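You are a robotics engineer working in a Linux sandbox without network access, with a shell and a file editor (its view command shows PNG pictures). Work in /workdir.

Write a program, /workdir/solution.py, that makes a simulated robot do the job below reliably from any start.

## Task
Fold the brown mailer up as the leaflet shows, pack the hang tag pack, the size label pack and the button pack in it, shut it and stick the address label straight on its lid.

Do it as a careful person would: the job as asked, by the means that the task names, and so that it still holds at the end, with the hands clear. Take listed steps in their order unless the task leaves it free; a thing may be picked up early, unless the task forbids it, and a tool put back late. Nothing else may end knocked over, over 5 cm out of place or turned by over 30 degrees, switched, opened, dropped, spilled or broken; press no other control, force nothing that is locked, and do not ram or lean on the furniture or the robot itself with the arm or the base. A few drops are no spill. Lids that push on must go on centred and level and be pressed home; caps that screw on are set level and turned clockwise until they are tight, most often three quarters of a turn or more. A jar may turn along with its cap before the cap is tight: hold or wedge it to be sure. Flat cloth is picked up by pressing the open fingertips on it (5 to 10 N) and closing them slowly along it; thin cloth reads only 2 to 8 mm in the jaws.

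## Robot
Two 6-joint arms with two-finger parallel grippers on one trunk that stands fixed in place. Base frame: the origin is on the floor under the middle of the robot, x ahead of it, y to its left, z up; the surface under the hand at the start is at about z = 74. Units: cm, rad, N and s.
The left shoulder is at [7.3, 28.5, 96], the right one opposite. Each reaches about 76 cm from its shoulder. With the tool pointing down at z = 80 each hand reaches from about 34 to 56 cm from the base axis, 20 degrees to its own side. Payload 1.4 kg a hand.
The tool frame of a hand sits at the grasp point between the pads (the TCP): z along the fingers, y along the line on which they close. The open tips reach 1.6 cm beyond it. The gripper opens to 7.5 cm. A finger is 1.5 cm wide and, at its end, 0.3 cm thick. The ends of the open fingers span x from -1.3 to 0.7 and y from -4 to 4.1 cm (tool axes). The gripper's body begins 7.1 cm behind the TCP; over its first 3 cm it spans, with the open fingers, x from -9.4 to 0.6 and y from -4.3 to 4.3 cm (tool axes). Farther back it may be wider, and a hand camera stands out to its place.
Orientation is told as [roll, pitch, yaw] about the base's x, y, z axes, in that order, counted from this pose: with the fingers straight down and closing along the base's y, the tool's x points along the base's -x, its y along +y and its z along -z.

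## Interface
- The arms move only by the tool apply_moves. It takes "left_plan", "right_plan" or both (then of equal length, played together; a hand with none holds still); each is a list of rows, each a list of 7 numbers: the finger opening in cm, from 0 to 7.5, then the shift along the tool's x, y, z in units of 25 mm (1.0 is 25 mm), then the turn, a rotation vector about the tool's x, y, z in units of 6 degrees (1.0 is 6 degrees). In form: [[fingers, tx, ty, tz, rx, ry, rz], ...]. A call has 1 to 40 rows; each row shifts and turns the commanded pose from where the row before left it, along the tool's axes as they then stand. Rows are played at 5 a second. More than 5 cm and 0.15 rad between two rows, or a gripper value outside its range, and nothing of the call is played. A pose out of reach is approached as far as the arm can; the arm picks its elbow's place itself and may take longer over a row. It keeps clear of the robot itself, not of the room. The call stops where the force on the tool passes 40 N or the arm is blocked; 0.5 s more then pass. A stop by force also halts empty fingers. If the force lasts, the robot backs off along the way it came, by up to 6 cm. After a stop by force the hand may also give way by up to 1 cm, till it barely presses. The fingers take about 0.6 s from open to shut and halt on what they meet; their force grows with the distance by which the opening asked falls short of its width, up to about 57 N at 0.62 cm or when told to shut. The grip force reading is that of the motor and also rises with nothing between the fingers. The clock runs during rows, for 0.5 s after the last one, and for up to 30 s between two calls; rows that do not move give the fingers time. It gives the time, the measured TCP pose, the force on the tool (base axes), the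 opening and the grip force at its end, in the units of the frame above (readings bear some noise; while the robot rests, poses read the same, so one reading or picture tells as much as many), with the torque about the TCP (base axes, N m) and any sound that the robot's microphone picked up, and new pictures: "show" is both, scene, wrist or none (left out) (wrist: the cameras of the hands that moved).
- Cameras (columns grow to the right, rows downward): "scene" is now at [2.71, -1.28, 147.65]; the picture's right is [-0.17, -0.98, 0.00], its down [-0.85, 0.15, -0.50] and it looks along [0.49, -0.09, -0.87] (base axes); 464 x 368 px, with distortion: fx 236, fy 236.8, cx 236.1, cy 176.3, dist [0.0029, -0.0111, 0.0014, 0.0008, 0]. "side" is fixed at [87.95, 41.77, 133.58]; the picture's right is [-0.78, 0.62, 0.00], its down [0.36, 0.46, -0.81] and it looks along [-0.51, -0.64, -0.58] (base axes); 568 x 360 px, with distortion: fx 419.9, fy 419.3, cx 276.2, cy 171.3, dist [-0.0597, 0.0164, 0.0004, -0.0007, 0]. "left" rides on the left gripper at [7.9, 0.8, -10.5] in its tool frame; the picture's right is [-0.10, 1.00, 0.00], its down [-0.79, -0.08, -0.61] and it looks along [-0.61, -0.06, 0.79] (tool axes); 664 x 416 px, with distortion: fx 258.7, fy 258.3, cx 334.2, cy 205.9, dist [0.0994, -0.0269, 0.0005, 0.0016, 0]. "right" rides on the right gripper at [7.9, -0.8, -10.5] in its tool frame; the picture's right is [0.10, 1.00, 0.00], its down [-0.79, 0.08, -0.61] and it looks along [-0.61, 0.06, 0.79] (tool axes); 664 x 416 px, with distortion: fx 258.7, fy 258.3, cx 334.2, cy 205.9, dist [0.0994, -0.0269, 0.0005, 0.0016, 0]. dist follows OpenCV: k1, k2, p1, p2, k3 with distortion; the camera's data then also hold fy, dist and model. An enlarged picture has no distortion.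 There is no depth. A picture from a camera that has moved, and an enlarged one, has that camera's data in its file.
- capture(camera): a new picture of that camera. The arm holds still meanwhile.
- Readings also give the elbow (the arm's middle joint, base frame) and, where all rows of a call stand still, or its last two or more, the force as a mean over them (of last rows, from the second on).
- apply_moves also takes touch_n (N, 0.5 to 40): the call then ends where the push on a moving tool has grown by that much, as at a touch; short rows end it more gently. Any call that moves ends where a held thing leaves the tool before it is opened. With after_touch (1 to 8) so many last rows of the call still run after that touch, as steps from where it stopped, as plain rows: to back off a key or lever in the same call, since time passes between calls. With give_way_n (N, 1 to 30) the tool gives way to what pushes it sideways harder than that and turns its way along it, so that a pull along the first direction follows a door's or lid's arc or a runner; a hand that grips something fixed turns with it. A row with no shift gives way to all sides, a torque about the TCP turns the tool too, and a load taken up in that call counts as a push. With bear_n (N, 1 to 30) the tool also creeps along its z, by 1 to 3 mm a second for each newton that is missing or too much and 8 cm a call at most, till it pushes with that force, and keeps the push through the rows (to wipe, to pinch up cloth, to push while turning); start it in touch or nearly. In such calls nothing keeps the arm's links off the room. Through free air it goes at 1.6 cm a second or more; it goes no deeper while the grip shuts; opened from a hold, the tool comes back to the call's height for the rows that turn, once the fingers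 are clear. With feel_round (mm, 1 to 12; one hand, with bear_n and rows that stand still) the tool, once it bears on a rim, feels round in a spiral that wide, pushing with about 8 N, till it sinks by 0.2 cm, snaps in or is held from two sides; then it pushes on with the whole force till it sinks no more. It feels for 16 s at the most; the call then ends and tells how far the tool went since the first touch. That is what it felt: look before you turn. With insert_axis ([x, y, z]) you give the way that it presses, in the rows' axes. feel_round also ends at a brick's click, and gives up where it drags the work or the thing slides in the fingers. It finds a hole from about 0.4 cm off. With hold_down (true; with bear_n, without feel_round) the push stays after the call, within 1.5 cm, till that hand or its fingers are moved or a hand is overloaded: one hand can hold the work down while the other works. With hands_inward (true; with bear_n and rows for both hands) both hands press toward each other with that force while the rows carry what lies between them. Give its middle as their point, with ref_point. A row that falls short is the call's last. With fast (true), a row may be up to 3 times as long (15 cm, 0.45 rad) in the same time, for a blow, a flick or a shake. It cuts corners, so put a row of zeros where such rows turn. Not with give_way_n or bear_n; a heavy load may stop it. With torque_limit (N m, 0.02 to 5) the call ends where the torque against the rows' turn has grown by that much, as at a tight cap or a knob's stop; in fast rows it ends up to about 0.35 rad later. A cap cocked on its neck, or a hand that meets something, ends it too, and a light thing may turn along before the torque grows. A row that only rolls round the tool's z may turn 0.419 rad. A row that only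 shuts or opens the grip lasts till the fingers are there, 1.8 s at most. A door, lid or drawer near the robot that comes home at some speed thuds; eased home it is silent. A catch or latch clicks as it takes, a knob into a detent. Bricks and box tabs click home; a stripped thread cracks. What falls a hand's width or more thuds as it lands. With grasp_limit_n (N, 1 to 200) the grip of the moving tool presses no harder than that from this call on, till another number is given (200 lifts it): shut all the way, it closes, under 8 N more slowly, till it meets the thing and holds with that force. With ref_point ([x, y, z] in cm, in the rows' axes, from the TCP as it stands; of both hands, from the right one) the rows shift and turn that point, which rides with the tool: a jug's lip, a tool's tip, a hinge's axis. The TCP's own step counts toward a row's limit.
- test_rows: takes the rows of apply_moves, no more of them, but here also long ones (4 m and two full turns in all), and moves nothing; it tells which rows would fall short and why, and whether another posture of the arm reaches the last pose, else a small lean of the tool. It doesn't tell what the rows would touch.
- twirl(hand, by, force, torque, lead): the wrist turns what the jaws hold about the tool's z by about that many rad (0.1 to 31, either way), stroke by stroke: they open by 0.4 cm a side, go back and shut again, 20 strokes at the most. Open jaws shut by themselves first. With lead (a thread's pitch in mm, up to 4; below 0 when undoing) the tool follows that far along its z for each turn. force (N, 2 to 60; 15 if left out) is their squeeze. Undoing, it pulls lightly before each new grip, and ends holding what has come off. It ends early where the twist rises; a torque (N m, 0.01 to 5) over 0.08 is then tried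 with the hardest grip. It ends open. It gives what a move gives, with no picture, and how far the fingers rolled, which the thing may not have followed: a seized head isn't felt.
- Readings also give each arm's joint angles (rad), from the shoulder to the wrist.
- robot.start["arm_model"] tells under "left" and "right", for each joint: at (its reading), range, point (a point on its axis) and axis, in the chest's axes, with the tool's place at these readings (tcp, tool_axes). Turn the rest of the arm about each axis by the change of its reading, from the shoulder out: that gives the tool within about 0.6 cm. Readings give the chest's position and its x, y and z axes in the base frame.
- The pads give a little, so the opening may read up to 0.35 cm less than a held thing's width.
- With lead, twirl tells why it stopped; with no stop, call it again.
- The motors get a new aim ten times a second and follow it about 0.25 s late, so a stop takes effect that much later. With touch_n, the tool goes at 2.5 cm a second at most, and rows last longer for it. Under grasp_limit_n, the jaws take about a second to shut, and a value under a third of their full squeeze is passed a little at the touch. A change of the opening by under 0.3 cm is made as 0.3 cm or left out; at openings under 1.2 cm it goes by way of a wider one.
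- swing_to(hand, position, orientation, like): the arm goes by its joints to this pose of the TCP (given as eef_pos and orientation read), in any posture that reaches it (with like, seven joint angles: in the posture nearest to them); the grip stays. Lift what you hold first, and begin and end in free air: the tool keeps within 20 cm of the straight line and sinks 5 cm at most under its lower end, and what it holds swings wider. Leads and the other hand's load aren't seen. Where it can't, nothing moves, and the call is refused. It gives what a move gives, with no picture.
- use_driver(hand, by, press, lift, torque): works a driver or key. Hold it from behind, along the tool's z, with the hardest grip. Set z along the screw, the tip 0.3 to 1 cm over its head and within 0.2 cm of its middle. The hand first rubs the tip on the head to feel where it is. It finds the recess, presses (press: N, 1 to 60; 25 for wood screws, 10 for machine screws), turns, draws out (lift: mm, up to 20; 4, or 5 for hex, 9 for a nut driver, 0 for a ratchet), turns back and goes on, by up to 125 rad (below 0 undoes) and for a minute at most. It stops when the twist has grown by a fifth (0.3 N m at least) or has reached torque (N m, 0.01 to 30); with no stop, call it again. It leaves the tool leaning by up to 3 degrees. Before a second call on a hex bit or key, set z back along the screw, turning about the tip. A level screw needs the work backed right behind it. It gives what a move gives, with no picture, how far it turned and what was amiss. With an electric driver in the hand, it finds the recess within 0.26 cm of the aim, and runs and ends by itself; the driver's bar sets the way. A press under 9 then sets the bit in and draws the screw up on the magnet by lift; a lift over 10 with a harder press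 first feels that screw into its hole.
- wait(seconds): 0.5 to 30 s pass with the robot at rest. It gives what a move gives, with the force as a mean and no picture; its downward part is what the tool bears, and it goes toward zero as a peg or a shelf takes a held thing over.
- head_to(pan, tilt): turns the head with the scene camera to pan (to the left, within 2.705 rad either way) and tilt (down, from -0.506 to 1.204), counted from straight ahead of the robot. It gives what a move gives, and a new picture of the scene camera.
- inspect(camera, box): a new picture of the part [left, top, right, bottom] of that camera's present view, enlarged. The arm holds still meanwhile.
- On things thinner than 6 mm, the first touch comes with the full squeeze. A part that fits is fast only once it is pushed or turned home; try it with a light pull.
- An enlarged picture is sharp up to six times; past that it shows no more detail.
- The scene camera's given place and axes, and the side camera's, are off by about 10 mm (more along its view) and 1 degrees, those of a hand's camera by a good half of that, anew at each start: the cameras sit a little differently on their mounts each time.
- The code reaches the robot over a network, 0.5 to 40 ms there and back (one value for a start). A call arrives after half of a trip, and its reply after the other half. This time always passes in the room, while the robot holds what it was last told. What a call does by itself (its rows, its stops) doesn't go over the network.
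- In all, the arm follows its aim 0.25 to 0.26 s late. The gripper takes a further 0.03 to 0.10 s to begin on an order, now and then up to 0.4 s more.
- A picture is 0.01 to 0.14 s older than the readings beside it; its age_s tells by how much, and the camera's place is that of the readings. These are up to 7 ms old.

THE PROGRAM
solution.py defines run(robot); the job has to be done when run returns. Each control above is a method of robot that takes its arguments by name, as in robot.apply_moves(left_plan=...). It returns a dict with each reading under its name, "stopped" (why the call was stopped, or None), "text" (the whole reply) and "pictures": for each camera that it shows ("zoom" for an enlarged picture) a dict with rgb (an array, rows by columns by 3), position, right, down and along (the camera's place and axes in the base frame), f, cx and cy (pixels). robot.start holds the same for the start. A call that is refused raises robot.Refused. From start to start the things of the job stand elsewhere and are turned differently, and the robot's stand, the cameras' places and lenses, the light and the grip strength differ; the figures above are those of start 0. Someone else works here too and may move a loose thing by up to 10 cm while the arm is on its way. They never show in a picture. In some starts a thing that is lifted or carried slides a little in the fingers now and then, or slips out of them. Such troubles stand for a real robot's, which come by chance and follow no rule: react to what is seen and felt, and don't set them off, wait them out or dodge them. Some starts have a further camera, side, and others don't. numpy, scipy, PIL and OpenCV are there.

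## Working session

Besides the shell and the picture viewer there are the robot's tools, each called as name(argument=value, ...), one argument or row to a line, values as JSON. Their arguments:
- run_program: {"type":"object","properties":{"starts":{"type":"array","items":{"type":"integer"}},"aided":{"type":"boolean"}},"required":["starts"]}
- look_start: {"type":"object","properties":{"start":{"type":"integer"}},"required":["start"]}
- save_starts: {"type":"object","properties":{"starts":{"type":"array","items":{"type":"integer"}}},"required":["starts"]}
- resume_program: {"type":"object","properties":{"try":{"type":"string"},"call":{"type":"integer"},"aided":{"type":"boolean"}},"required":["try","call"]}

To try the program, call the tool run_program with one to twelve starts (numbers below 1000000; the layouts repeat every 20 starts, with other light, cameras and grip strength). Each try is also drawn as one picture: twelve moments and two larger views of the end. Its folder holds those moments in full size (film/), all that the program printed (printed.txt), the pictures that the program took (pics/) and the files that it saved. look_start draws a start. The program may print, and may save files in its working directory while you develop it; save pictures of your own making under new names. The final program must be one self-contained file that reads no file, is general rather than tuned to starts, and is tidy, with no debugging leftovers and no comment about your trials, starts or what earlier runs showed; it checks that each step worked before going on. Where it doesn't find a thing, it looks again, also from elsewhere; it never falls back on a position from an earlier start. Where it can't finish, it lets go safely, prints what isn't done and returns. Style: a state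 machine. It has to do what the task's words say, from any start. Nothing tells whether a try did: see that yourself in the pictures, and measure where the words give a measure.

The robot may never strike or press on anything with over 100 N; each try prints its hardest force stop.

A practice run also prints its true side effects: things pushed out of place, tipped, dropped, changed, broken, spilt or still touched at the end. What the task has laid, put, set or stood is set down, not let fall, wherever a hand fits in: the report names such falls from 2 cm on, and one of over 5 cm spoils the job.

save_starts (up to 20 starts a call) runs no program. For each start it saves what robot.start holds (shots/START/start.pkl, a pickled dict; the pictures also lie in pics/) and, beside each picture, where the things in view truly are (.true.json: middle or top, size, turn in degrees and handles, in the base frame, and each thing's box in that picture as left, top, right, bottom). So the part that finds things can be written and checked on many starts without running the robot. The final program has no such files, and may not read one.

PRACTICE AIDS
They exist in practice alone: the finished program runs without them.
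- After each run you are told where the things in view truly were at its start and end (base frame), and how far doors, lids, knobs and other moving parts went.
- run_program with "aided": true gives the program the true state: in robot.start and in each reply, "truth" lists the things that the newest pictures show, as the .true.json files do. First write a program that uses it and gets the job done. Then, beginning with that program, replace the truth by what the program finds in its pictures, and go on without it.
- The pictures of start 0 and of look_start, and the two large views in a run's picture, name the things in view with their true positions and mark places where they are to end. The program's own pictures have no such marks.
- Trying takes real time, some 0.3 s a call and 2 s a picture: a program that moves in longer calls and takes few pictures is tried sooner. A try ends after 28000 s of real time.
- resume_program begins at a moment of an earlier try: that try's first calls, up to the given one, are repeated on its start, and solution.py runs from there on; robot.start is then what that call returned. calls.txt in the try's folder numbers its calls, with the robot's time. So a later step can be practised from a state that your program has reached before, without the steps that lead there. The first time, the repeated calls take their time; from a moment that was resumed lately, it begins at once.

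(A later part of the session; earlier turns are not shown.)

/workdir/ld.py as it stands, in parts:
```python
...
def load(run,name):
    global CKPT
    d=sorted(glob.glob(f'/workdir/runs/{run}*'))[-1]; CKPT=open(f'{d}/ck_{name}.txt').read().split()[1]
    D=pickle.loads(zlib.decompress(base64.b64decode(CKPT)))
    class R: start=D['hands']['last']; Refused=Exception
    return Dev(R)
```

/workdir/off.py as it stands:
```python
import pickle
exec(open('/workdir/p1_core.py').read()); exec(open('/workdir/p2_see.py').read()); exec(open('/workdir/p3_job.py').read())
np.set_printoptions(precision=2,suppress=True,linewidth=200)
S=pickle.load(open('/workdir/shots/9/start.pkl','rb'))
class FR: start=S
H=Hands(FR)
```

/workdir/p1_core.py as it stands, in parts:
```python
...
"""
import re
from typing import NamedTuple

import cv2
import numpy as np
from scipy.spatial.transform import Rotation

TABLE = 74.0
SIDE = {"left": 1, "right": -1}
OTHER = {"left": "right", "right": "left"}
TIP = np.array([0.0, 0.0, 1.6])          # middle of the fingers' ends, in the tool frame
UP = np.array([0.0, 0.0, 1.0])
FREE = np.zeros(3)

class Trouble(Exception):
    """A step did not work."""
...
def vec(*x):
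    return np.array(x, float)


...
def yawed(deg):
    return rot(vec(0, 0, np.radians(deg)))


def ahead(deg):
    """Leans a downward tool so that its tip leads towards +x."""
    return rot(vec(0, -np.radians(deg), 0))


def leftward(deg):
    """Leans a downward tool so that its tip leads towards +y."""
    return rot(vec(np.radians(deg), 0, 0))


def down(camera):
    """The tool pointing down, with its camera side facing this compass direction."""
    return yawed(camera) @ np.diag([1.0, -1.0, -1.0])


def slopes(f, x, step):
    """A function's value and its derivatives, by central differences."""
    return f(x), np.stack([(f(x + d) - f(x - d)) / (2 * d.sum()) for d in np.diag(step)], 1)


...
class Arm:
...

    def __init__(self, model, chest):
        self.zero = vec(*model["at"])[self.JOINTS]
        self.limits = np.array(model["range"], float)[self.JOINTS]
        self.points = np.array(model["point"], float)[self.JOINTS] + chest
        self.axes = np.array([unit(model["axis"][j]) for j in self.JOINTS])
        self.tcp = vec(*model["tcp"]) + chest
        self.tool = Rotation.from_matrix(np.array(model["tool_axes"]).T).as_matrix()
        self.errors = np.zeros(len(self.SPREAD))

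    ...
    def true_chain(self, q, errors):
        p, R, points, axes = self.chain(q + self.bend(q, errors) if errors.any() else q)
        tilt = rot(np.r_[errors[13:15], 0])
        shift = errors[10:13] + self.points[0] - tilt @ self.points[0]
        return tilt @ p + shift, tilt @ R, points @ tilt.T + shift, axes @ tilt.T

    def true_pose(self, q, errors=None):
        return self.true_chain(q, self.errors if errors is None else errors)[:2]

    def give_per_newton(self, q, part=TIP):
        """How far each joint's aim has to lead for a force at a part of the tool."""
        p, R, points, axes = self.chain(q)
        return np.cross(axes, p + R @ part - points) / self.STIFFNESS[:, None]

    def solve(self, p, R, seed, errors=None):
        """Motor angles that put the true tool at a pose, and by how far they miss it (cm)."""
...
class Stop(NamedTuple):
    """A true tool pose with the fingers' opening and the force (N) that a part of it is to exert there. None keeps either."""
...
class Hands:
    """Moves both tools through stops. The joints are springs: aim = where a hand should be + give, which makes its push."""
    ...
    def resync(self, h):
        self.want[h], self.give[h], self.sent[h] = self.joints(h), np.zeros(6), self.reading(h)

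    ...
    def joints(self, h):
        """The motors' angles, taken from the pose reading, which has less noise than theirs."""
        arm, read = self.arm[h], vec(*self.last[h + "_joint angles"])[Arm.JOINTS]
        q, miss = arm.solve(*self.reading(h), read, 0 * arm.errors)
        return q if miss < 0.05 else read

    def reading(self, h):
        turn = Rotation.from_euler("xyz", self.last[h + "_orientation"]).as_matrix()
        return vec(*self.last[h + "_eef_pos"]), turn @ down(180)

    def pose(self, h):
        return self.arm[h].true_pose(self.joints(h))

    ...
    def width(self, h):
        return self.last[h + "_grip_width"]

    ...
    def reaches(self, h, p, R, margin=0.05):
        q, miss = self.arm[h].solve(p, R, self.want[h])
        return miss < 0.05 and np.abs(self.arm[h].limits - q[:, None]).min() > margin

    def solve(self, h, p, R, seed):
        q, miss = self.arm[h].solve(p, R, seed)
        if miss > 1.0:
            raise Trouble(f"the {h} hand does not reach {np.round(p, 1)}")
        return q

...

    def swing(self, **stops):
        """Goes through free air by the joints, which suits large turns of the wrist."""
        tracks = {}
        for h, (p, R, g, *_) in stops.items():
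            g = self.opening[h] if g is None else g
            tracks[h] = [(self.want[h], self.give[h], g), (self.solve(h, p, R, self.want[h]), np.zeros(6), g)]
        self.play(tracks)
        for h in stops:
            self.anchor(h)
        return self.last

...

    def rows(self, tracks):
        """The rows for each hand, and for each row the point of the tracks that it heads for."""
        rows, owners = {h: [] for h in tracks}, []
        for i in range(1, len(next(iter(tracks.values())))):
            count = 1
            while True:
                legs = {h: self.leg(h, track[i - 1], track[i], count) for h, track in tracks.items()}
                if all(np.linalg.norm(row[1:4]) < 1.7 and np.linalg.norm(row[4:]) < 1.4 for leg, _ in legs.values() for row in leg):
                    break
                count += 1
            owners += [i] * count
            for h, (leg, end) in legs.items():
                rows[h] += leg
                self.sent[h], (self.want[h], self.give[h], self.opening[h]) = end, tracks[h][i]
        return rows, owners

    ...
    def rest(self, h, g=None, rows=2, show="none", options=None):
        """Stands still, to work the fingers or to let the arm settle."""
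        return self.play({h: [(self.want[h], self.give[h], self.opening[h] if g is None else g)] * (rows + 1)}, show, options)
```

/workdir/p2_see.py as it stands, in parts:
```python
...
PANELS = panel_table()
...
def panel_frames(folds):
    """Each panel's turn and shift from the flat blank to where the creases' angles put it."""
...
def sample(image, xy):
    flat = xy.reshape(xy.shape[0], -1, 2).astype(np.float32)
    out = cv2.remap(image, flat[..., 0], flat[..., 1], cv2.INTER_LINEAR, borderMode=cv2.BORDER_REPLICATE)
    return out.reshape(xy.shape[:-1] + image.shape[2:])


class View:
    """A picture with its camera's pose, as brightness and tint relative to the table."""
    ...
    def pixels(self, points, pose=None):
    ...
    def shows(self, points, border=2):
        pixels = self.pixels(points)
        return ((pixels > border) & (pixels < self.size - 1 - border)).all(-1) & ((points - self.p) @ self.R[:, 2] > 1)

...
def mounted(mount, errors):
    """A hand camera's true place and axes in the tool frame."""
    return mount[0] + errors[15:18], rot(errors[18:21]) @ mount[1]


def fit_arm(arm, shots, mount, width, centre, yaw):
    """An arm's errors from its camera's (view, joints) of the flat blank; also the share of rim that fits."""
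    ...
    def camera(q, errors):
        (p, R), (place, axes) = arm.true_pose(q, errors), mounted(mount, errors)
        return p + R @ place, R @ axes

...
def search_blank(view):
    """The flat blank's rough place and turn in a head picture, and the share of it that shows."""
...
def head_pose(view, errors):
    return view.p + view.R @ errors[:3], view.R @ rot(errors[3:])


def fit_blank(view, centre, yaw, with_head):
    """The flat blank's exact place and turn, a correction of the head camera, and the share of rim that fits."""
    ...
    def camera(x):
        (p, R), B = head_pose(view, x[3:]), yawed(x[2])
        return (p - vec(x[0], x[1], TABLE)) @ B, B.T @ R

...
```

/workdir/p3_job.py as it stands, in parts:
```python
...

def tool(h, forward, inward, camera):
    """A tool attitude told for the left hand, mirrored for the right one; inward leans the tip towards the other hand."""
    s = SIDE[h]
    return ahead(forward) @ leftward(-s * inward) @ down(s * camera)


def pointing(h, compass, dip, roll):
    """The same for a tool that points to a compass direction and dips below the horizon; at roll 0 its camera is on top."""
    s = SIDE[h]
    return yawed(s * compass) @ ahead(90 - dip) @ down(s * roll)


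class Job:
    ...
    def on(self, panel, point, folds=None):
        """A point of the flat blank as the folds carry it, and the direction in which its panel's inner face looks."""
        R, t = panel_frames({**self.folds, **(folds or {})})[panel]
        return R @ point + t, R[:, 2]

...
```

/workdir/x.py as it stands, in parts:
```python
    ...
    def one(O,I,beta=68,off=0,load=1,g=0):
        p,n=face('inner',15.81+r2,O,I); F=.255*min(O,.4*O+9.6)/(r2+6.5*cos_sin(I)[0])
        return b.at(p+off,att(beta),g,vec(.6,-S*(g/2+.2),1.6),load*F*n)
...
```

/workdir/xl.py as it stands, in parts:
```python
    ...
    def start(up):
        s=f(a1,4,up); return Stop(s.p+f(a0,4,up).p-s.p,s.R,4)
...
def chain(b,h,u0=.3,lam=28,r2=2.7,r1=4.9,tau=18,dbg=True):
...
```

```bash
cd /workdir && for r in 064 074 075; do echo == $r; cut -c1-150 runs/$r*/printed.txt | sed -e 's/(\[[^]]*\], [-0-9.]*, [0-9]*)//' -e 's/lfe=.. rfe=.. //; s/lbe=.. rbe=.. //' | grep -v '^>>  *[?]* *$' | tail -48; done
```

```text
== 064
  pred g 6.36 4.67 [-0.13  0.36  0.14]
>>   F=84 rfe=-8 rt=12 ri=78
>> rest  F=84 rfe=-8 rt=1 ri=37
  shut g 6.98 d 0.57 dz -0.16 th 0 (0)
  pred g 6.84 6.02 [ 0.13 -0.05  0.01]
>>   F=84 lfe=-8 lbe=85 lt=9 li=30
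>> rest  F=84 lfe=-8 lbe=85 li=9
  shut g 6.69 d 0.54 dz -0.13 th 12 (9)
  pred g 6.55 5.7 [ 0.1  -0.01  0.04]
>>   F=84 lfe=-8 lbe=85 lt=4 li=44
>> rest  F=84 lfe=-8 lbe=85 lt=-2 li=14
  shut g 6.72 d 0.48 dz -0.17 th 8 (12)
  pred g 6.53 5.76 [ 0.12  0.02 -0.03]
>>   F=84 lfe=-8 lbe=85 lt=4 li=50
>> rest  F=84 lfe=-8 lbe=85 li=20
  shut g 6.72 d 0.76 dz -0.13 th 19 (20)
  pred g 6.38 4.86 [ 0.07  0.1  -0.02]
>>   F=84 lfe=-8 lbe=85 lt=11 li=71
>> rest  F=84 lfe=-8 lbe=85 lt=1 li=33
  d 1.48 end 135 top 36
  pred g 1.31 1.12 [ 0.16  0.08 -0.08]
>>   F=84 lfe=-8 lt=10 li=118
>> rest  F=84 lfe=-8 lbe=85 lt=1 li=58
in 20 l tip [-6.85 12.07  3.73] e [-0.03 -0.12  0.28] er 0 f [ 0.4 -1.1 -2.5] read [-2.  2.  1.] g 4.0
>>   F=84 rbe=89 lt=1 li=58 rt=1 ri=36
shut l tip [-4.59 11.93  3.94] e [-0.01  0.03  0.26] er 1 f [ 0.2 -0.5 -2. ] read [-0.  0.  1.] g 0.19
top l tip [-5.02  4.72  3.79] e [ 0.13 -0.19  0.16] er 1 f [ 0.2 -0.1 -0.7] read [ 1. -1.  2.] g 0.22
>>   F=83 lfe=164 rfe=-8 rbe=89 lt=1 li=57 rt=1 ri=36
>> rest  F=83 rbe=89 lt=1 li=57 rt=1 ri=36
in -8 r tip [ -6.6  -12.15   3.63] e [-0.03  0.02  0.16] er 0 f [-0.   0.  -1.1] read [-1. -1.  0.] g 4.0
>>   F=83 lbe=85 lt=1 li=57 rt=1 ri=36
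shut r tip [ -6.19 -12.23   3.59] e [ 0.19 -0.04  0.1 ] er 1 f [-0.3  0.2 -0.3] read [-0. -0. -1.] g 0.19
top r tip [-4.94 -4.77  3.62] e [ 0.24  0.14 -0.01] er 2 f [ 0.2 -0.2 -0.2] read [1. 1. 0.] g 0.22
>>   F=83 lfe=87 rfe=164 lt=1 li=57 rt=1
>> rest  F=83 lbe=85 lt=1 li=57 rt=1 ri=36
in r tip [  0.07 -18.79   2.49] e [ 0.07 -0.1   0.18] er 0 f [ 0.4  0.5 -1.2] read [-0.  1.  1.] g 4.0
>>   F=83 lbe=85 lt=1 rt=1 ri=36
shut r tip [ -0.13 -17.75   3.12] e [-0.13  0.12  0.  ] er 1 f [-0.5 -0.9  0.1] read [ 1. -1.  1.] g 0.22
top r tip [-0.16 -7.18 10.25] e [-0.16  0.12 -0.14] er 0 f [-0.1  1.8  0.3] read [-2. -3. -2.] g 0.22
>>   F=83 lbe=85 lt=1 ro=91 ri=25
>> rest  F=83 lbe=85 lt=1 li=57 ri=35
in l tip [ 0.03 17.74  3.17] e [ 0.03  0.04 -0.06] er 0 f [-0.3  0.5  0.2] read [-0.  0.  1.] g 4.0
>>   F=83 rbe=89 lt=1 li=57 ro=43
shut l tip [ 0.07 17.52  3.34] e [ 0.07 -0.18  0.11] er 1 f [-0.   0.7 -0.1] read [-0.  1.  1.] g 0.22
top l tip [ 0.05  8.06 10.36] e [ 0.05  0.75 -0.03] er 2 f [-1.8  0.2  2. ] read [-1.  3. -1.] g 0.22
>>   F=83 rbe=89 lo=83 lt=-1 li=32 ro=43
>> rest  F=83 rbe=89 lt=-1 li=44 ro=43 ri=35
>>   F=83 lo=38 lt=-1 li=44 ro=43 ri=35
== 074
12 r tip [ 2.53 -8.51  1.74] e [ 0.03 -0.01  0.04] er 1 f [  1.9  -0.3 -11.1] read [0. 0. 9.] g 0.93
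>>   lbe=93 lo=37 lt=-1 li=44 ro=90 rt=59 ri=120
   STOP 559 stopped in row 2 (right hand): the held thing left the tool; the commanded pose is now the measured one
18 r tip [ 2.45 -8.52  1.68] e [-0.05 -0.02 -0.02] er 0 f [  3.1  -0.4 -16.9] read [-2. -3. 18.] g 0.93
>>   lbe=93 lo=37 lt=-1 li=44 ro=90 rt=66 ri=114
24 r tip [ 2.31 -8.65  1.45] e [-0.19 -0.15 -0.25] er 1 f [  3.7  -0.6 -21.4] read [-2. -1. 22.] g 0.93
>>   lbe=93 lo=37 lt=-1 li=44 ro=90 rt=77 ri=103
   SOUND 566 heard: click, click
29 r tip [ 1.93 -8.98  0.93] e [-0.58 -0.48 -0.77] er 1 f [  3.2  -0.7 -23.9] read [-2.  0. 25.] g 0.93
>>   lbe=93 lo=37 lt=-1 li=44 ro=90 rt=82 ri=98
33 r tip [ 1.92 -9.1   0.81] e [-0.58 -0.6  -0.89] er 1 f [  2.5  -1.  -26. ] read [-2. -0. 30.] g 0.93
>>   lbe=93 lo=37 lt=-1 li=44 ro=90 rt=87 ri=94
open r tip [ 1.88 -8.6   2.05] e [-0.62 -0.1  -0.45] er 1 f [ 1.2 -0.1 -0. ] read [ 1. -1. -1.] g 3.04
>>   lbe=93 lo=37 lt=-1 li=44 ro=90 rt=88 ri=91
>>   rfe=90 rbe=90 lo=37 lt=-1 li=44 ro=90 rt=88 ri=91
wall r tip [ 0.74 -8.55  2.98] e [-0.26 -0.05 -0.01] er 0 f [  0.8   0.  -11.1] read [-5. -0. 12.] g 0.86
at l tip [ 2.76 17.04  5.52] e [0.04 0.11 0.12] er 0 f [ 1.4 -1.5 -1.4] read [-0.  1.  3.] g 4.9
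>>   F=88 rfe=90 lo=37 lt=-1 li=45 ro=90 rt=88 ri=93
100 l tip [2.49 7.9  5.36] e [-0.23  0.14 -0.44] er 1 f [-0.3  0.3 -3.3] read [-0.  0.  4.] g 4.06
>>   lo=88 lt=9 li=112 ro=90 rt=88 ri=93
   STOP 601 stopped in row 6 (left hand): the held thing left the tool; the commanded pose is now the measured one
152 l tip [2.43 7.77 4.54] e [-0.29 -0.33 -0.03] er 1 f [ 1.2 -1.2 -2. ] read [-1.  3.  3.] g 1.98
>>   lo=90 lt=14 li=139 ro=90 rt=88 ri=93
deep l tip [2.85 8.08 2.98] e [ 0.35 -0.37  0.98] er 2 f [  3.7  -1.5 -11.8] read [-3.  1. 12.] g 1.38
>>   lo=90 lt=46 li=126 ro=90 rt=88 ri=93
   STOP 608 stopped in row 2 (left hand): the held thing left the tool; the commanded pose is now the measured one
   STOP 610 stopped in row 2 (left hand): the held thing left the tool; the commanded pose is now the measured one
12 l tip [2.72 8.12 1.5 ] e [ 0.22 -0.38 -0.2 ] er 1 f [-0.8  1.6 -7.6] read [-1.  1. 11.] g 0.83
>>   B=86 lbe=90 lo=90 lt=58 li=121 ro=90 rt=88 ri=93
18 l tip [2.5  8.11 1.29] e [ 0.   -0.39 -0.41] er 1 f [  0.3   2.  -12.2] read [ 1. -1. 16.] g 0.83
>>   B=86 lbe=90 lo=90 lt=58 li=121 ro=90 rt=88 ri=93
24 l tip [2.27 8.27 0.99] e [-0.23 -0.23 -0.71] er 1 f [  0.9   2.5 -16.4] read [ 0. -2. 21.] g 0.83
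>>   B=86 lbe=90 lo=90 lt=59 li=121 ro=90 rt=88 ri=93
29 l tip [2.13 8.25 0.72] e [-0.37 -0.25 -0.98] er 1 f [  1.1   3.2 -19.4] read [-0. -1. 25.] g 0.83
>>   B=86 lbe=90 lo=90 lt=59 li=121 ro=90 rt=88 ri=93
33 l tip [1.94 8.33 0.34] e [-0.56 -0.16 -1.36] er 1 f [  0.5   4.  -21.1] read [ 1. -5. 27.] g 0.83
>>   B=86 lbe=90 lo=90 lt=59 li=121 ro=90 rt=88 ri=93
36 l tip [1.82 8.28 0.25] e [-0.68 -0.22 -1.45] er 1 f [  1.    4.2 -23.5] read [ 3. -5. 30.] g 0.83
>>   B=86 lbe=90 lo=90 lt=59 li=121 ro=90 rt=88 ri=93
open l tip [2.33 8.08 2.  ] e [-0.17 -0.42 -0.5 ] er 2 f [-2.2  2.4  4.1] read [ 0. -1. -1.] g 3.04
>>   B=87 lbe=90 lo=90 lt=52 li=115 ro=90 rt=88 ri=93
>>   rfe=90 rbe=90 lo=52 lt=36 li=78 ro=90 rt=86 ri=93
== 075
   STOP 608 stopped in row 2 (left hand): the held thing left the tool; the commanded pose is now the measured one
12 l tip [2.72 7.93 1.57] e [ 0.22 -0.57 -0.14] er 1 f [-0.8  2.  -7.5] read [ 2. -4. 12.] g 1.28
>>   F=88 B=86 lo=90 lt=53 li=122 ro=90 rt=88 ri=93
shut l tip [2.63 8.12 1.52] e [ 0.13 -0.38 -0.18] er 1 f [-0.7  1.9 -7.8] read [ 1. -2.  8.] g 0.9
>>   F=88 B=86 lo=90 lt=60 li=120 ro=90 rt=88 ri=93
6.0
18 l tip [2.51 8.16 1.27] e [ 0.01 -0.34 -0.43] er 1 f [  0.    2.3 -11.8] read [ 1. -1. 14.] g 0.9
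>>   F=88 B=86 lo=90 lt=60 li=119 ro=90 rt=88 ri=93
24 l tip [2.2  8.27 0.87] e [-0.3  -0.23 -0.83] er 1 f [  0.8   2.7 -15.8] read [ 0. -1. 21.] g 0.9
>>   F=88 B=86 lo=90 lt=67 li=113 ro=90 rt=88 ri=93
29 l tip [2.04 8.24 0.6 ] e [-0.46 -0.26 -1.1 ] er 1 f [  1.    3.2 -19. ] read [ 2. -3. 24.] g 0.93
>>   F=88 B=86 lo=90 lt=74 li=106 ro=90 rt=88 ri=93
33 l tip [1.84 8.32 0.16] e [-0.66 -0.17 -1.54] er 1 f [  0.4   3.9 -20.3] read [ 2. -4. 28.] g 0.93
>>   F=88 B=86 lo=90 lt=76 li=104 ro=90 rt=88 ri=93
36 l tip [1.76 8.29 0.05] e [-0.74 -0.21 -1.65] er 1 f [  0.5   4.4 -22.4] read [ 2. -6. 29.] g 0.93
>>   F=88 B=86 lo=90 lt=78 li=102 ro=90 rt=88 ri=93
   SOUND 630 heard: click, click
open l tip [2.09 8.61 1.82] e [-0.41  0.11 -0.67] er 1 f [-1.1  1.1  3.1] read [ 1. -1. -0.] g 3.01
>>   F=89 lo=90 lt=80 li=100 ro=90 rt=88 ri=93
>>   F=89 rbe=90 lt=79 ro=90 rt=86 ri=93
```

```bash
cd /workdir && mkdir -p old && cp p1_core.py p2_see.py p3_job.py dev.py xl.py b.sh old/ && cat > t5.py <<'E'
from off import *
import json,glob
a=H.arm['right']
for p,R in ((vec(33,-21,95),down(180)),(vec(33,-21,95),down(270)),(vec(38,-14,80),leftward(45)@down(180))):
    q,m=a.solve(p,R,H.want['right']); _,_,P,X=a.chain(q); print(q,m); print(np.c_[P-p,X][2:])
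print(np.degrees(a.limits).T)
rows={}
for s in range(20):
    S=pickle.load(open(f'shots/{s}/start.pkl','rb'))
    for cam in('scene','right','left'):
        v=View(S['pictures'][cam]); d=json.load(open(f'shots/{s}/pics/000_{cam}.true.json')); d=d if isinstance(d,list) else d.get('things',d)
        for t in d:
            if 'pack' in t['name'] and cam=='right':
                c=vec(*t['centre']); g=np.mgrid[-.45:.46:.05,-.42:.43:.06].reshape(2,-1).T*t['size'][:2]; P=c+np.c_[g,np.full(len(g),.85)]@yawed(t['yaw']).T
                if v.shows(P).all():
                    T=sample(v.tint,v.pixels(P)); sat=np.linalg.norm(T,axis=1); T=T[sat>np.percentile(sat,60)]; m=np.median(T,0)
                    rows.setdefault(t['name'],[]).append((round(np.degrees(np.arctan2(m[1],m[0]))),round(float(np.linalg.norm(m)),2)))
for k,v in rows.items(): print(k,v)
E
python3 t5.py; cat shots/0/pics/000_scene.true.json | head -c 600
```

```text
[0.28 0.21 1.71 1.22 1.57 0.28] 0.0
[[-19.7   -6.9   26.81  -0.28   0.96   0.  ]
 [  4.4    0.    24.02  -0.28   0.96   0.  ]
 [  8.2    1.09  16.63  -0.96  -0.28   0.  ]
 [  4.4    0.01  13.09   0.    -0.    -1.  ]]
[ 0.46  0.12  1.82  1.2   1.57 -1.11] 0.0
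[[-22.41  -6.72  27.23  -0.44   0.9   -0.  ]
 [ -0.01   4.4   24.02  -0.44   0.9    0.  ]
 [  3.54   6.15  16.63  -0.9   -0.44   0.  ]
 [ -0.01   4.4   13.09   0.    -0.    -1.  ]]
[0.12 0.65 1.95 0.43 0.79 0.16] 0.0
[[-14.1  -13.91  37.    -0.12   0.99   0.  ]
 [  3.55 -11.85  19.11  -0.12   0.99  -0.  ]
 [  8.3  -11.3   12.21  -0.99  -0.11  -0.12]
 [  4.4   -9.25   9.26   0.     0.71  -0.71]]
[[-148.  -88.    2.  -88.    2. -118.]
 [ 173.  118.  175.   88.  178.  118.]]
hang tag pack [(55, 0.42), (54, 0.39), (56, 0.4), (55, 0.41), (56, 0.39), (56, 0.41), (54, 0.45), (156, 0.03), (56, 0.41), (35, 0.08), (53, 0.41), (55, 0.4), (55, 0.39), (54, 0.4), (56, 0.42), (54, 0.42), (54, 0.45), (55, 0.4), (53, 0.14)]
size label pack [(9, 0.99), (9, 0.95), (9, 0.87), (9, 0.88), (11, 0.8), (9, 0.96), (10, 1.07), (9, 0.88), (12, 0.68), (10, 0.75), (61, 0.04), (10, 0.78), (10, 0.69), (10, 0.68), (9, 0.87), (9, 0.97), (9, 0.95), (9, 0.95), (10, 0.86), (9, 0.86)]
button pack [(-100, 0.31), (52, 0.05), (-98, 0.32), (-99, 0.34), (-102, 0.3), (-96, 0.22), (-101, 0.36), (-101, 0.31), (-100, 0.31), (-99, 0.3), (-101, 0.29), (-99, 0.3), (-100, 0.31), (-99, 0.3), (-101, 0.32), (-100, 0.32), (-97, 0.26)]
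{"time_s": 0.0, "things": [{"name": "brown mailer", "centre": [36.6, -10.0, 74.1], "size": [17.6, 11.3, 0.3], "yaw": -100.0, "tilt": 0, "foot_top_z": [74.0, 74.3], "box": [222, 181, 276, 212]}, {"name": "hang tag pack", "centre": [48.3, -44.8, 74.8], "size": [9.0, 4.5, 1.7], "yaw": -17.0, "tilt": 0, "foot_top_z": [74.0, 75.7], "box": [326, 147, 337, 163]}, {"name": "brown mailer inside", "top": [37.0, -10.1, 74.3], "size": [13.2, 8.6], "yaw": -100.0}, {"name": "size label pack", "centre": [51.9, -33.3, 74.8], "size": [8.0, 4.5, 1.7], "yaw": 96.0, "tilt": 0, "foot_top_z": [74.0, 75.7], "box": [
```

```bash
cd /workdir && python3 - <<'E'
s=open('p1_core.py').read()
s=s.replace('''import re
from typing import NamedTuple

import cv2
import numpy as np
from scipy.spatial.transform import Rotation
''','''import re
from collections import Counter
from enum import Enum
from typing import NamedTuple

import cv2
import numpy as np
from scipy.spatial import cKDTree
from scipy.spatial.transform import Rotation
''')
s=s.replace('''UP = np.array([0.0, 0.0, 1.0])
''','''CORNER = np.array([0.6, 0.0, 1.6])       # their corner on the camera's side, where the fingers are straight
PALM = np.array([0.65, 0.0, -6.2])
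UP = np.array([0.0, 0.0, 1.0])
''')
s=s.replace('''def slopes(f, x, step):''','''def tool(h, forward, inward, camera):
    """A tool attitude told for the left hand and mirrored for the right one; inward leans the tip towards the other hand."""
    return ahead(forward) @ leftward(-SIDE[h] * inward) @ down(SIDE[h] * camera)


def block(centre, yaw, size, spacing=np.inf):
    """The corners of an upright block, or a grid of points that fills it."""
    grid = np.meshgrid(*[np.linspace(-s / 2, s / 2, int(s / spacing) + 2) for s in size])
    return centre + np.stack(grid, -1).reshape(-1, 3) @ yawed(yaw).T


def slopes(f, x, step):''')
s=s.replace('''
    def __init__(self, model, chest):''','''    # Spheres (x, y, z, radius) that cover a finger, tip first, and the rest of the hand.
    FINGER = np.array([(0, 0.1, 1.1, 0.55), (-0.7, 0.3, -0.4, 1.1), (-0.3, 0.8, -2.5, 1.0), (-2.8, 0.8, -2.5, 1.1),
                       (-0.5, 1.4, -5.3, 1.4), (-4.2, 1.4, -5.2, 1.5), (-8, 1.4, -6.4, 1.5)])
    HAND = np.array([(-1, 3, -8, 1.8), (-1, -3, -8, 1.8), (-7.6, 3, -8, 1.8), (-7.6, -3, -8, 1.8), (-4.4, 0, -9.5, 3.1),
                     (-4.4, 0, -13, 3.1), (-4.4, 0, -16.6, 3.6), (-8.3, 0, -10, 1.5), (8.6, 0, -11.6, 2.1), (4, 0, -11.8, 0.8)])

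    def __init__(self, model, chest):''')
s=s.replace('''    def give_per_newton(self''','''    def spheres(self, q, g, tips=True):
        """Centres and radii of spheres that cover the hand and the forearm."""
        p, R, points, axes = self.true_chain(q, self.errors)
        finger = self.FINGER[0 if tips else 3:] + (0, g / 2, 0, 0)
        hand = np.vstack([self.HAND, finger, finger * (1, -1, 1, 1)])
        motor = p + R @ self.HAND[6, :3] - 6.5 * axes[4]
        forearm = np.linspace(points[3], points[2], 5)
        return np.vstack([p + hand[:, :3] @ R.T, motor, forearm]), np.r_[hand[:, 3], 3.6, 4.6, [3.8] * 4]

    def give_per_newton(self''')
a=s.index('    def swing(self'); b=s.index('    def rows(self')
s=s[:a]+'''    def swing(self, h, route, g):
        """Goes through free air by the joints, from one set of motor angles to the next."""
        self.play({h: [(self.want[h], self.give[h], g)] + [(q, np.zeros(6), g) for q in route]})
        self.anchor(h)

    def anchor(self, h):
        """Tells the robot a free hand's aim in absolute terms, since it shifts the aim of a hand that was held back."""
        p, R = self.arm[h].chain(self.want[h])[:2]
        try:
            self.last = self.robot.swing_to(hand=h, position=p.tolist(), like=np.insert(self.want[h], 2, 0).tolist(),
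                                            orientation=Rotation.from_matrix(R @ down(180).T).as_euler("xyz").tolist())
        except self.robot.Refused:
            return
        self.sent[h] = p, R
        if self.last["stopped"]:
            self.resync(h)

    def play(self, tracks, show="none", options=None):
        """Has lists of (motor angles, give, opening) played. Card slipping past a finger ends a call; then it goes on."""
        while True:
            aims = {h: (self.want[h], self.give[h], self.opening[h]) for h in SIDE}
            rows, legs = self.rows(tracks)
            for i in range(0, len(legs), 40):
                plans = {h + "_plan": rows[h][i:i + 40] for h in rows}
                self.last = self.robot.apply_moves(show=show if i + 40 >= len(legs) else "none", **plans, **(options or {}))
                self.clicks += self.last["text"].count("click")
                if self.last["stopped"]:
                    break
            else:
                return self.last
            for h in SIDE:
                self.resync(h)
            if "left the tool" not in self.last["stopped"]:
                raise Trouble(self.last["stopped"])
            reached = legs[i + int(re.search(r"row (\\d+)", self.last["stopped"])[1]) - 1]
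            left = legs[-1] + 1 - reached
            tracks = {h: [(self.want[h], self.give[h], 0)] + (tracks[h][reached:] if h in tracks else [aims[h]] * left) for h in SIDE}

'''+s[b:]
open('p1_core.py','w').write(s)
E
cat > p3_bench.py <<'E'


# ---------------------------------------------------------------- the bench

PLATFORM_FRONT, PLATFORM_TOP = 15.5, 86.3        # the robot's own shoulder platform
PARKED = {h: Stop(vec(25, 31 * s, TABLE + 26), down(180)) for h, s in SIDE.items()}
LOOKOUT = {"left": Stop(vec(30, 23, TABLE + 17), down(110), 7.5), "right": Stop(vec(28, -28, TABLE + 17), down(242), 7.5)}
# Looks at the flat blank that calibrate the left hand: tip x, y, z from the blank, lean ahead, lean inward, camera side.
CALIBRATION_LOOKS = [
    (-4, -2, 14, 15, 45, 240), (0, 4, 16, -20, 45, 240), (-6, -3, 10, 0, -5, 220), (0, 4, 10, 35, -15, 220),
    (0, 9, 12, 5, 45, 150), (-4, 6, 13, 40, 20, 130), (-7, 6, 13, 15, -10, 90), (10, 7, 11, 35, 15, 70),
    (3, 9, 15, 35, 10, 60), (-1, 9, 13, 0, 30, 50)]


class Bench:
    """What is known of the things on the table, how they are found, and how the hands get about among them."""

    def __init__(self, robot):
        self.robot = robot
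        self.hands = Hands(robot)
        self.white, self.mount, self.head_errors = {}, {}, np.zeros(6)
        self.centre, self.yaw = None, 0.0                # the mailer's frame
        self.folds = {name: 0.0 for name in PANELS}
        self.packs = {}                                  # those on the table, by name: (centre, yaw)
        self.label = None                                # on the feeder: (centre, direction from the free end to the far one)
        self.table_front, self.wall, self.leaflet = 0.0, -100.0, np.zeros((0, 3))

    # ---- frames

    def world(self, point):
        return self.centre + np.asarray(point, float) @ yawed(self.yaw).T

    def local(self, point):
        return (point - self.centre) @ yawed(self.yaw)

    def at(self, point, R, g=None, part=TIP, push=FREE):
        """The stop that puts a part of the tool at a point, all in the mailer's frame."""
        B = yawed(self.yaw)
        return Stop(self.world(point) - B @ R @ part, B @ R, g, B @ push, part)

    def where(self, h, part=TIP):
        p, R = self.hands.pose(h)
        return self.local(p + R @ part)

    def frame(self, panel, folds):
        """A panel's turn and shift from the flat blank, with some creases at other angles than now."""
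        return panel_frames({**self.folds, **folds})[panel]

    # ---- getting about

    def feeder_points(self):
        if self.label is None:
            return np.zeros((0, 3))
        centre, yaw = self.label
        feeder = block(centre + yawed(yaw) @ vec(FEEDER_BEHIND, 0, -FEEDER[2] / 2), yaw, FEEDER, 1.5)
        return np.vstack([feeder, block(centre, yaw, LABEL, 1.5)])

    def pack_points(self, but=None):
        return np.vstack([np.zeros((0, 3))] + [block(*place, PACKS[name].size, 1.2) for name, place in self.packs.items() if name != but])

    def obstacles(self, but=None):
        frames = panel_frames(self.folds)
        mailer = [self.world(points @ frames[name][0].T + frames[name][1]) for name, points in PANEL_POINTS.items()]
        return cKDTree(np.vstack(mailer + [self.feeder_points(), self.pack_points(but)]))

    def clearance(self, h, postures, g, obstacles, tips=True, load=0.0):
        """The least room that a hand has in these postures; load is the radius of what it holds."""
        hands, least = self.hands, np.inf
        others, their_radii = hands.arm[OTHER[h]].spheres(hands.want[OTHER[h]], hands.opening[OTHER[h]])
        for q in postures:
            centres, radii = hands.arm[h].spheres(q, g, tips)
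            if load:
                centres, radii = np.vstack([centres, hands.arm[h].true_pose(q)[0]]), np.r_[radii, load]
            x, y, z = centres.T
            gaps = [z - TABLE, y - self.wall - 1, np.maximum(x - PLATFORM_FRONT, z - PLATFORM_TOP), obstacles.query(centres)[0] - 0.3,
                    (np.linalg.norm(centres[:, None] - others, axis=2) - their_radii).min(1) - 1]
            least = min(least, (np.min(gaps, 0) - radii).min())
        return least

    def room_at(self, h, stops, obstacles, tips=False):
        """The least room that a hand has at these stops, or far below zero where it doesn't reach one."""
        hands = self.hands
        if not all(hands.reaches(h, stop.p, stop.R, 0.1) for stop in stops):
            return -100.0
        return self.clearance(h, [hands.solve(h, stop.p, stop.R, hands.want[h]) for stop in stops], stops[0].g, obstacles, tips)

    def travel(self, h, stop, load=0.0):
        """Takes a hand through free air to a stop, by the simplest way that has room."""
        hands, arm, obstacles = self.hands, self.hands.arm[h], self.obstacles()
        g = hands.opening[h] if stop.g is None else stop.g
        start, end = hands.want[h], hands.solve(h, stop.p, stop.R, hands.want[h])
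        if np.abs(end - start).max() < 0.01 and g == hands.opening[h]:
            return

        def shifted(q, *shift):
            p, R = arm.true_pose(q)
            return arm.solve(p + shift, R, q)[0]

        def routes():
            yield [end]
            aside = hands.solve(h, *PARKED[h][:2], start)
            for up, back, out in ((5, 0, 0), (10, 3, 0), (6, 6, 0), (6, 2, 8), (16, 5, 0), (10, 8, 10)):
                first, last = (shifted(q, -back, out * SIDE[h], up) for q in (start, end))
                yield from ([first, end], [last, end], [first, last, end], [first, aside, last, end])

        def room(route):
            legs = [np.linspace(a, b, int(np.abs(b - a).max() / 0.1) + 3)[1:] for a, b in zip([start] + route, route)]
            return self.clearance(h, np.vstack(legs), max(g, hands.width(h)), obstacles, load=load)

        enough, best = min(2.0, room([start]) - 0.2, self.clearance(h, [end], max(g, hands.width(h)), obstacles, load=load) - 0.2), None
        for route in routes():
            found = room(route)
            if best is None or found > best[0] + 0.1:
                best = found, route
            if found >= enough:
                break
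        hands.swing(h, best[1], g)
        if np.linalg.norm(hands.pose(h)[0] - stop.p) > 2.5:
            hands.resync(h)
            raise Trouble(f"the {h} hand was held back on its way")

    def move(self, h, stops, **how):
        return self.hands.move(**{h: stops}, **how)

    def park(self):
        for h in SIDE:
            self.travel(h, PARKED[h])

    # ---- looking

    def head_view(self, picture):
        view = View(picture, self.white.get("scene"))
        self.white["scene"] = view.white
        view.p, view.R = head_pose(view, self.head_errors)
        return view

    def overview(self):
        self.hands.last = self.robot.head_to(pan=0.0, tilt=1.05)
        return self.head_view(self.hands.last["pictures"]["scene"])

    def close_up(self, overview, points, border=4):
        pixels = overview.pixels(np.asarray(points))
        low, high = pixels.min(0) - border, pixels.max(0) + border
        half = max((high - low) / overview.size).clip(1 / 6, 1) * overview.size / 2
        middle = np.clip((low + high) / 2, half, overview.size - half)
        box = [int(x) for x in np.r_[middle - half, middle + half]]
        return self.head_view(self.robot.inspect(camera="scene", box=box)["pictures"]["zoom"])

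    def hand_view(self, h):
        self.hands.last = self.hands.rest(h, rows=1, show="wrist")
        view, (p, R) = View(self.hands.last["pictures"][h], self.white[h]), self.hands.pose(h)
        place, axes = mounted(self.mount[h], self.hands.arm[h].errors)
        view.p, view.R = p + R @ place, R @ axes
        return view

    def find_blank(self, with_head=False):
        overview = self.overview()
        self.centre, self.yaw, share = search_blank(overview)
        if share < 0.5:
            raise Trouble("the flat mailer is not in view")
        view = self.close_up(overview, self.world([(u, v, 0) for *_, outline in PANELS.values() for u, v in outline]))
        self.centre, self.yaw, errors, share = fit_blank(view, self.centre, self.yaw, with_head)
        self.head_errors += errors
        return share

    def calibrate_hand(self, h):
        """Fits an arm's errors to what its camera sees of the flat blank; gives the share of the rim that fits."""
        hands, shots = self.hands, []
        middle = np.clip(self.centre, (35, -6, TABLE), (41, 1, TABLE))
        stops = [Stop(middle + vec(x, y * SIDE[h], z) - tool(h, *lean) @ TIP, tool(h, *lean), 7.5) for x, y, z, *lean in CALIBRATION_LOOKS]
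        for stop in stops + [LOOKOUT[h]]:
            self.travel(h, stop)
            shots.append((hands.rest(h, show="wrist")["pictures"][h], hands.joints(h)))
        self.white[h] = np.median([View(picture).white for picture, _ in shots], 0)
        shots = [(View(picture, self.white[h]), q) for picture, q in shots]
        p, R = hands.reading(h)
        self.mount[h] = R.T @ (shots[-1][0].p - p), R.T @ shots[-1][0].R
        hands.arm[h].errors, share = fit_arm(hands.arm[h], shots, self.mount[h], hands.width(h), self.centre, self.yaw)
        self.travel(h, PARKED[h])
        return share

    def find_bounds(self):
        """The table's front edge, the wall at its right edge and the foot of the leaflet."""
        self.table_front, self.wall, self.leaflet = table_bounds(self.overview())

    def find_packs(self, names):
        """Looks for these packs with the head, and for those that it misses with the right hand's camera."""
        self.park()
        overview = self.overview()
        for name in names:
            self.packs.pop(name, None)
            rough = search_pack(overview, name)
            found = rough and fit_pack(self.close_up(overview, block(*rough, (14, 14, 2))), name, *rough)
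            if found:
                self.packs[name] = found
        for x, y in ((28, -24), (42, -24), (36, 0)):
            if missing := [name for name in names if name not in self.packs]:
                self.travel("right", Stop(vec(x, y, TABLE + 25), down(180), 7.5))
                view = self.hand_view("right")
                for name in missing:
                    rough = search_pack(view, name)
                    if found := rough and fit_pack(view, name, *rough):
                        self.packs[name] = found

    def find_label(self):
        self.park()
        overview = self.overview()
        rough = search_label(overview)
        self.label = rough and fit_label(self.close_up(overview, block(*rough, (14, 14, 2))), *rough)
        if self.label is None:
            self.travel("left", Stop(vec(38, 24, TABLE + 24), down(180), 7.5))
            view = self.hand_view("left")
            rough = search_label(view)
            self.label = rough and fit_label(view, *rough)
        if self.label is None:
            raise Trouble("the label is not in view")

    def look(self, *changed):
        """Measures the mailer's place and creases from three sides; the changed creases may stand at any angle."""
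        for h in SIDE:
            self.travel(h, LOOKOUT[h])
        frames = panel_frames(self.folds)
        points = [self.world(frames[name][0] @ vec(u, v, 0) + frames[name][1]) for name, (*_, outline) in PANELS.items() for u, v in outline]
        views = [self.close_up(self.overview(), points, 10)] + [self.hand_view(h) for h in SIDE]
        self.centre, self.yaw, self.folds = track_mailer(views, self.centre, self.yaw, self.folds, changed)
E
```

```text
(no output)
```

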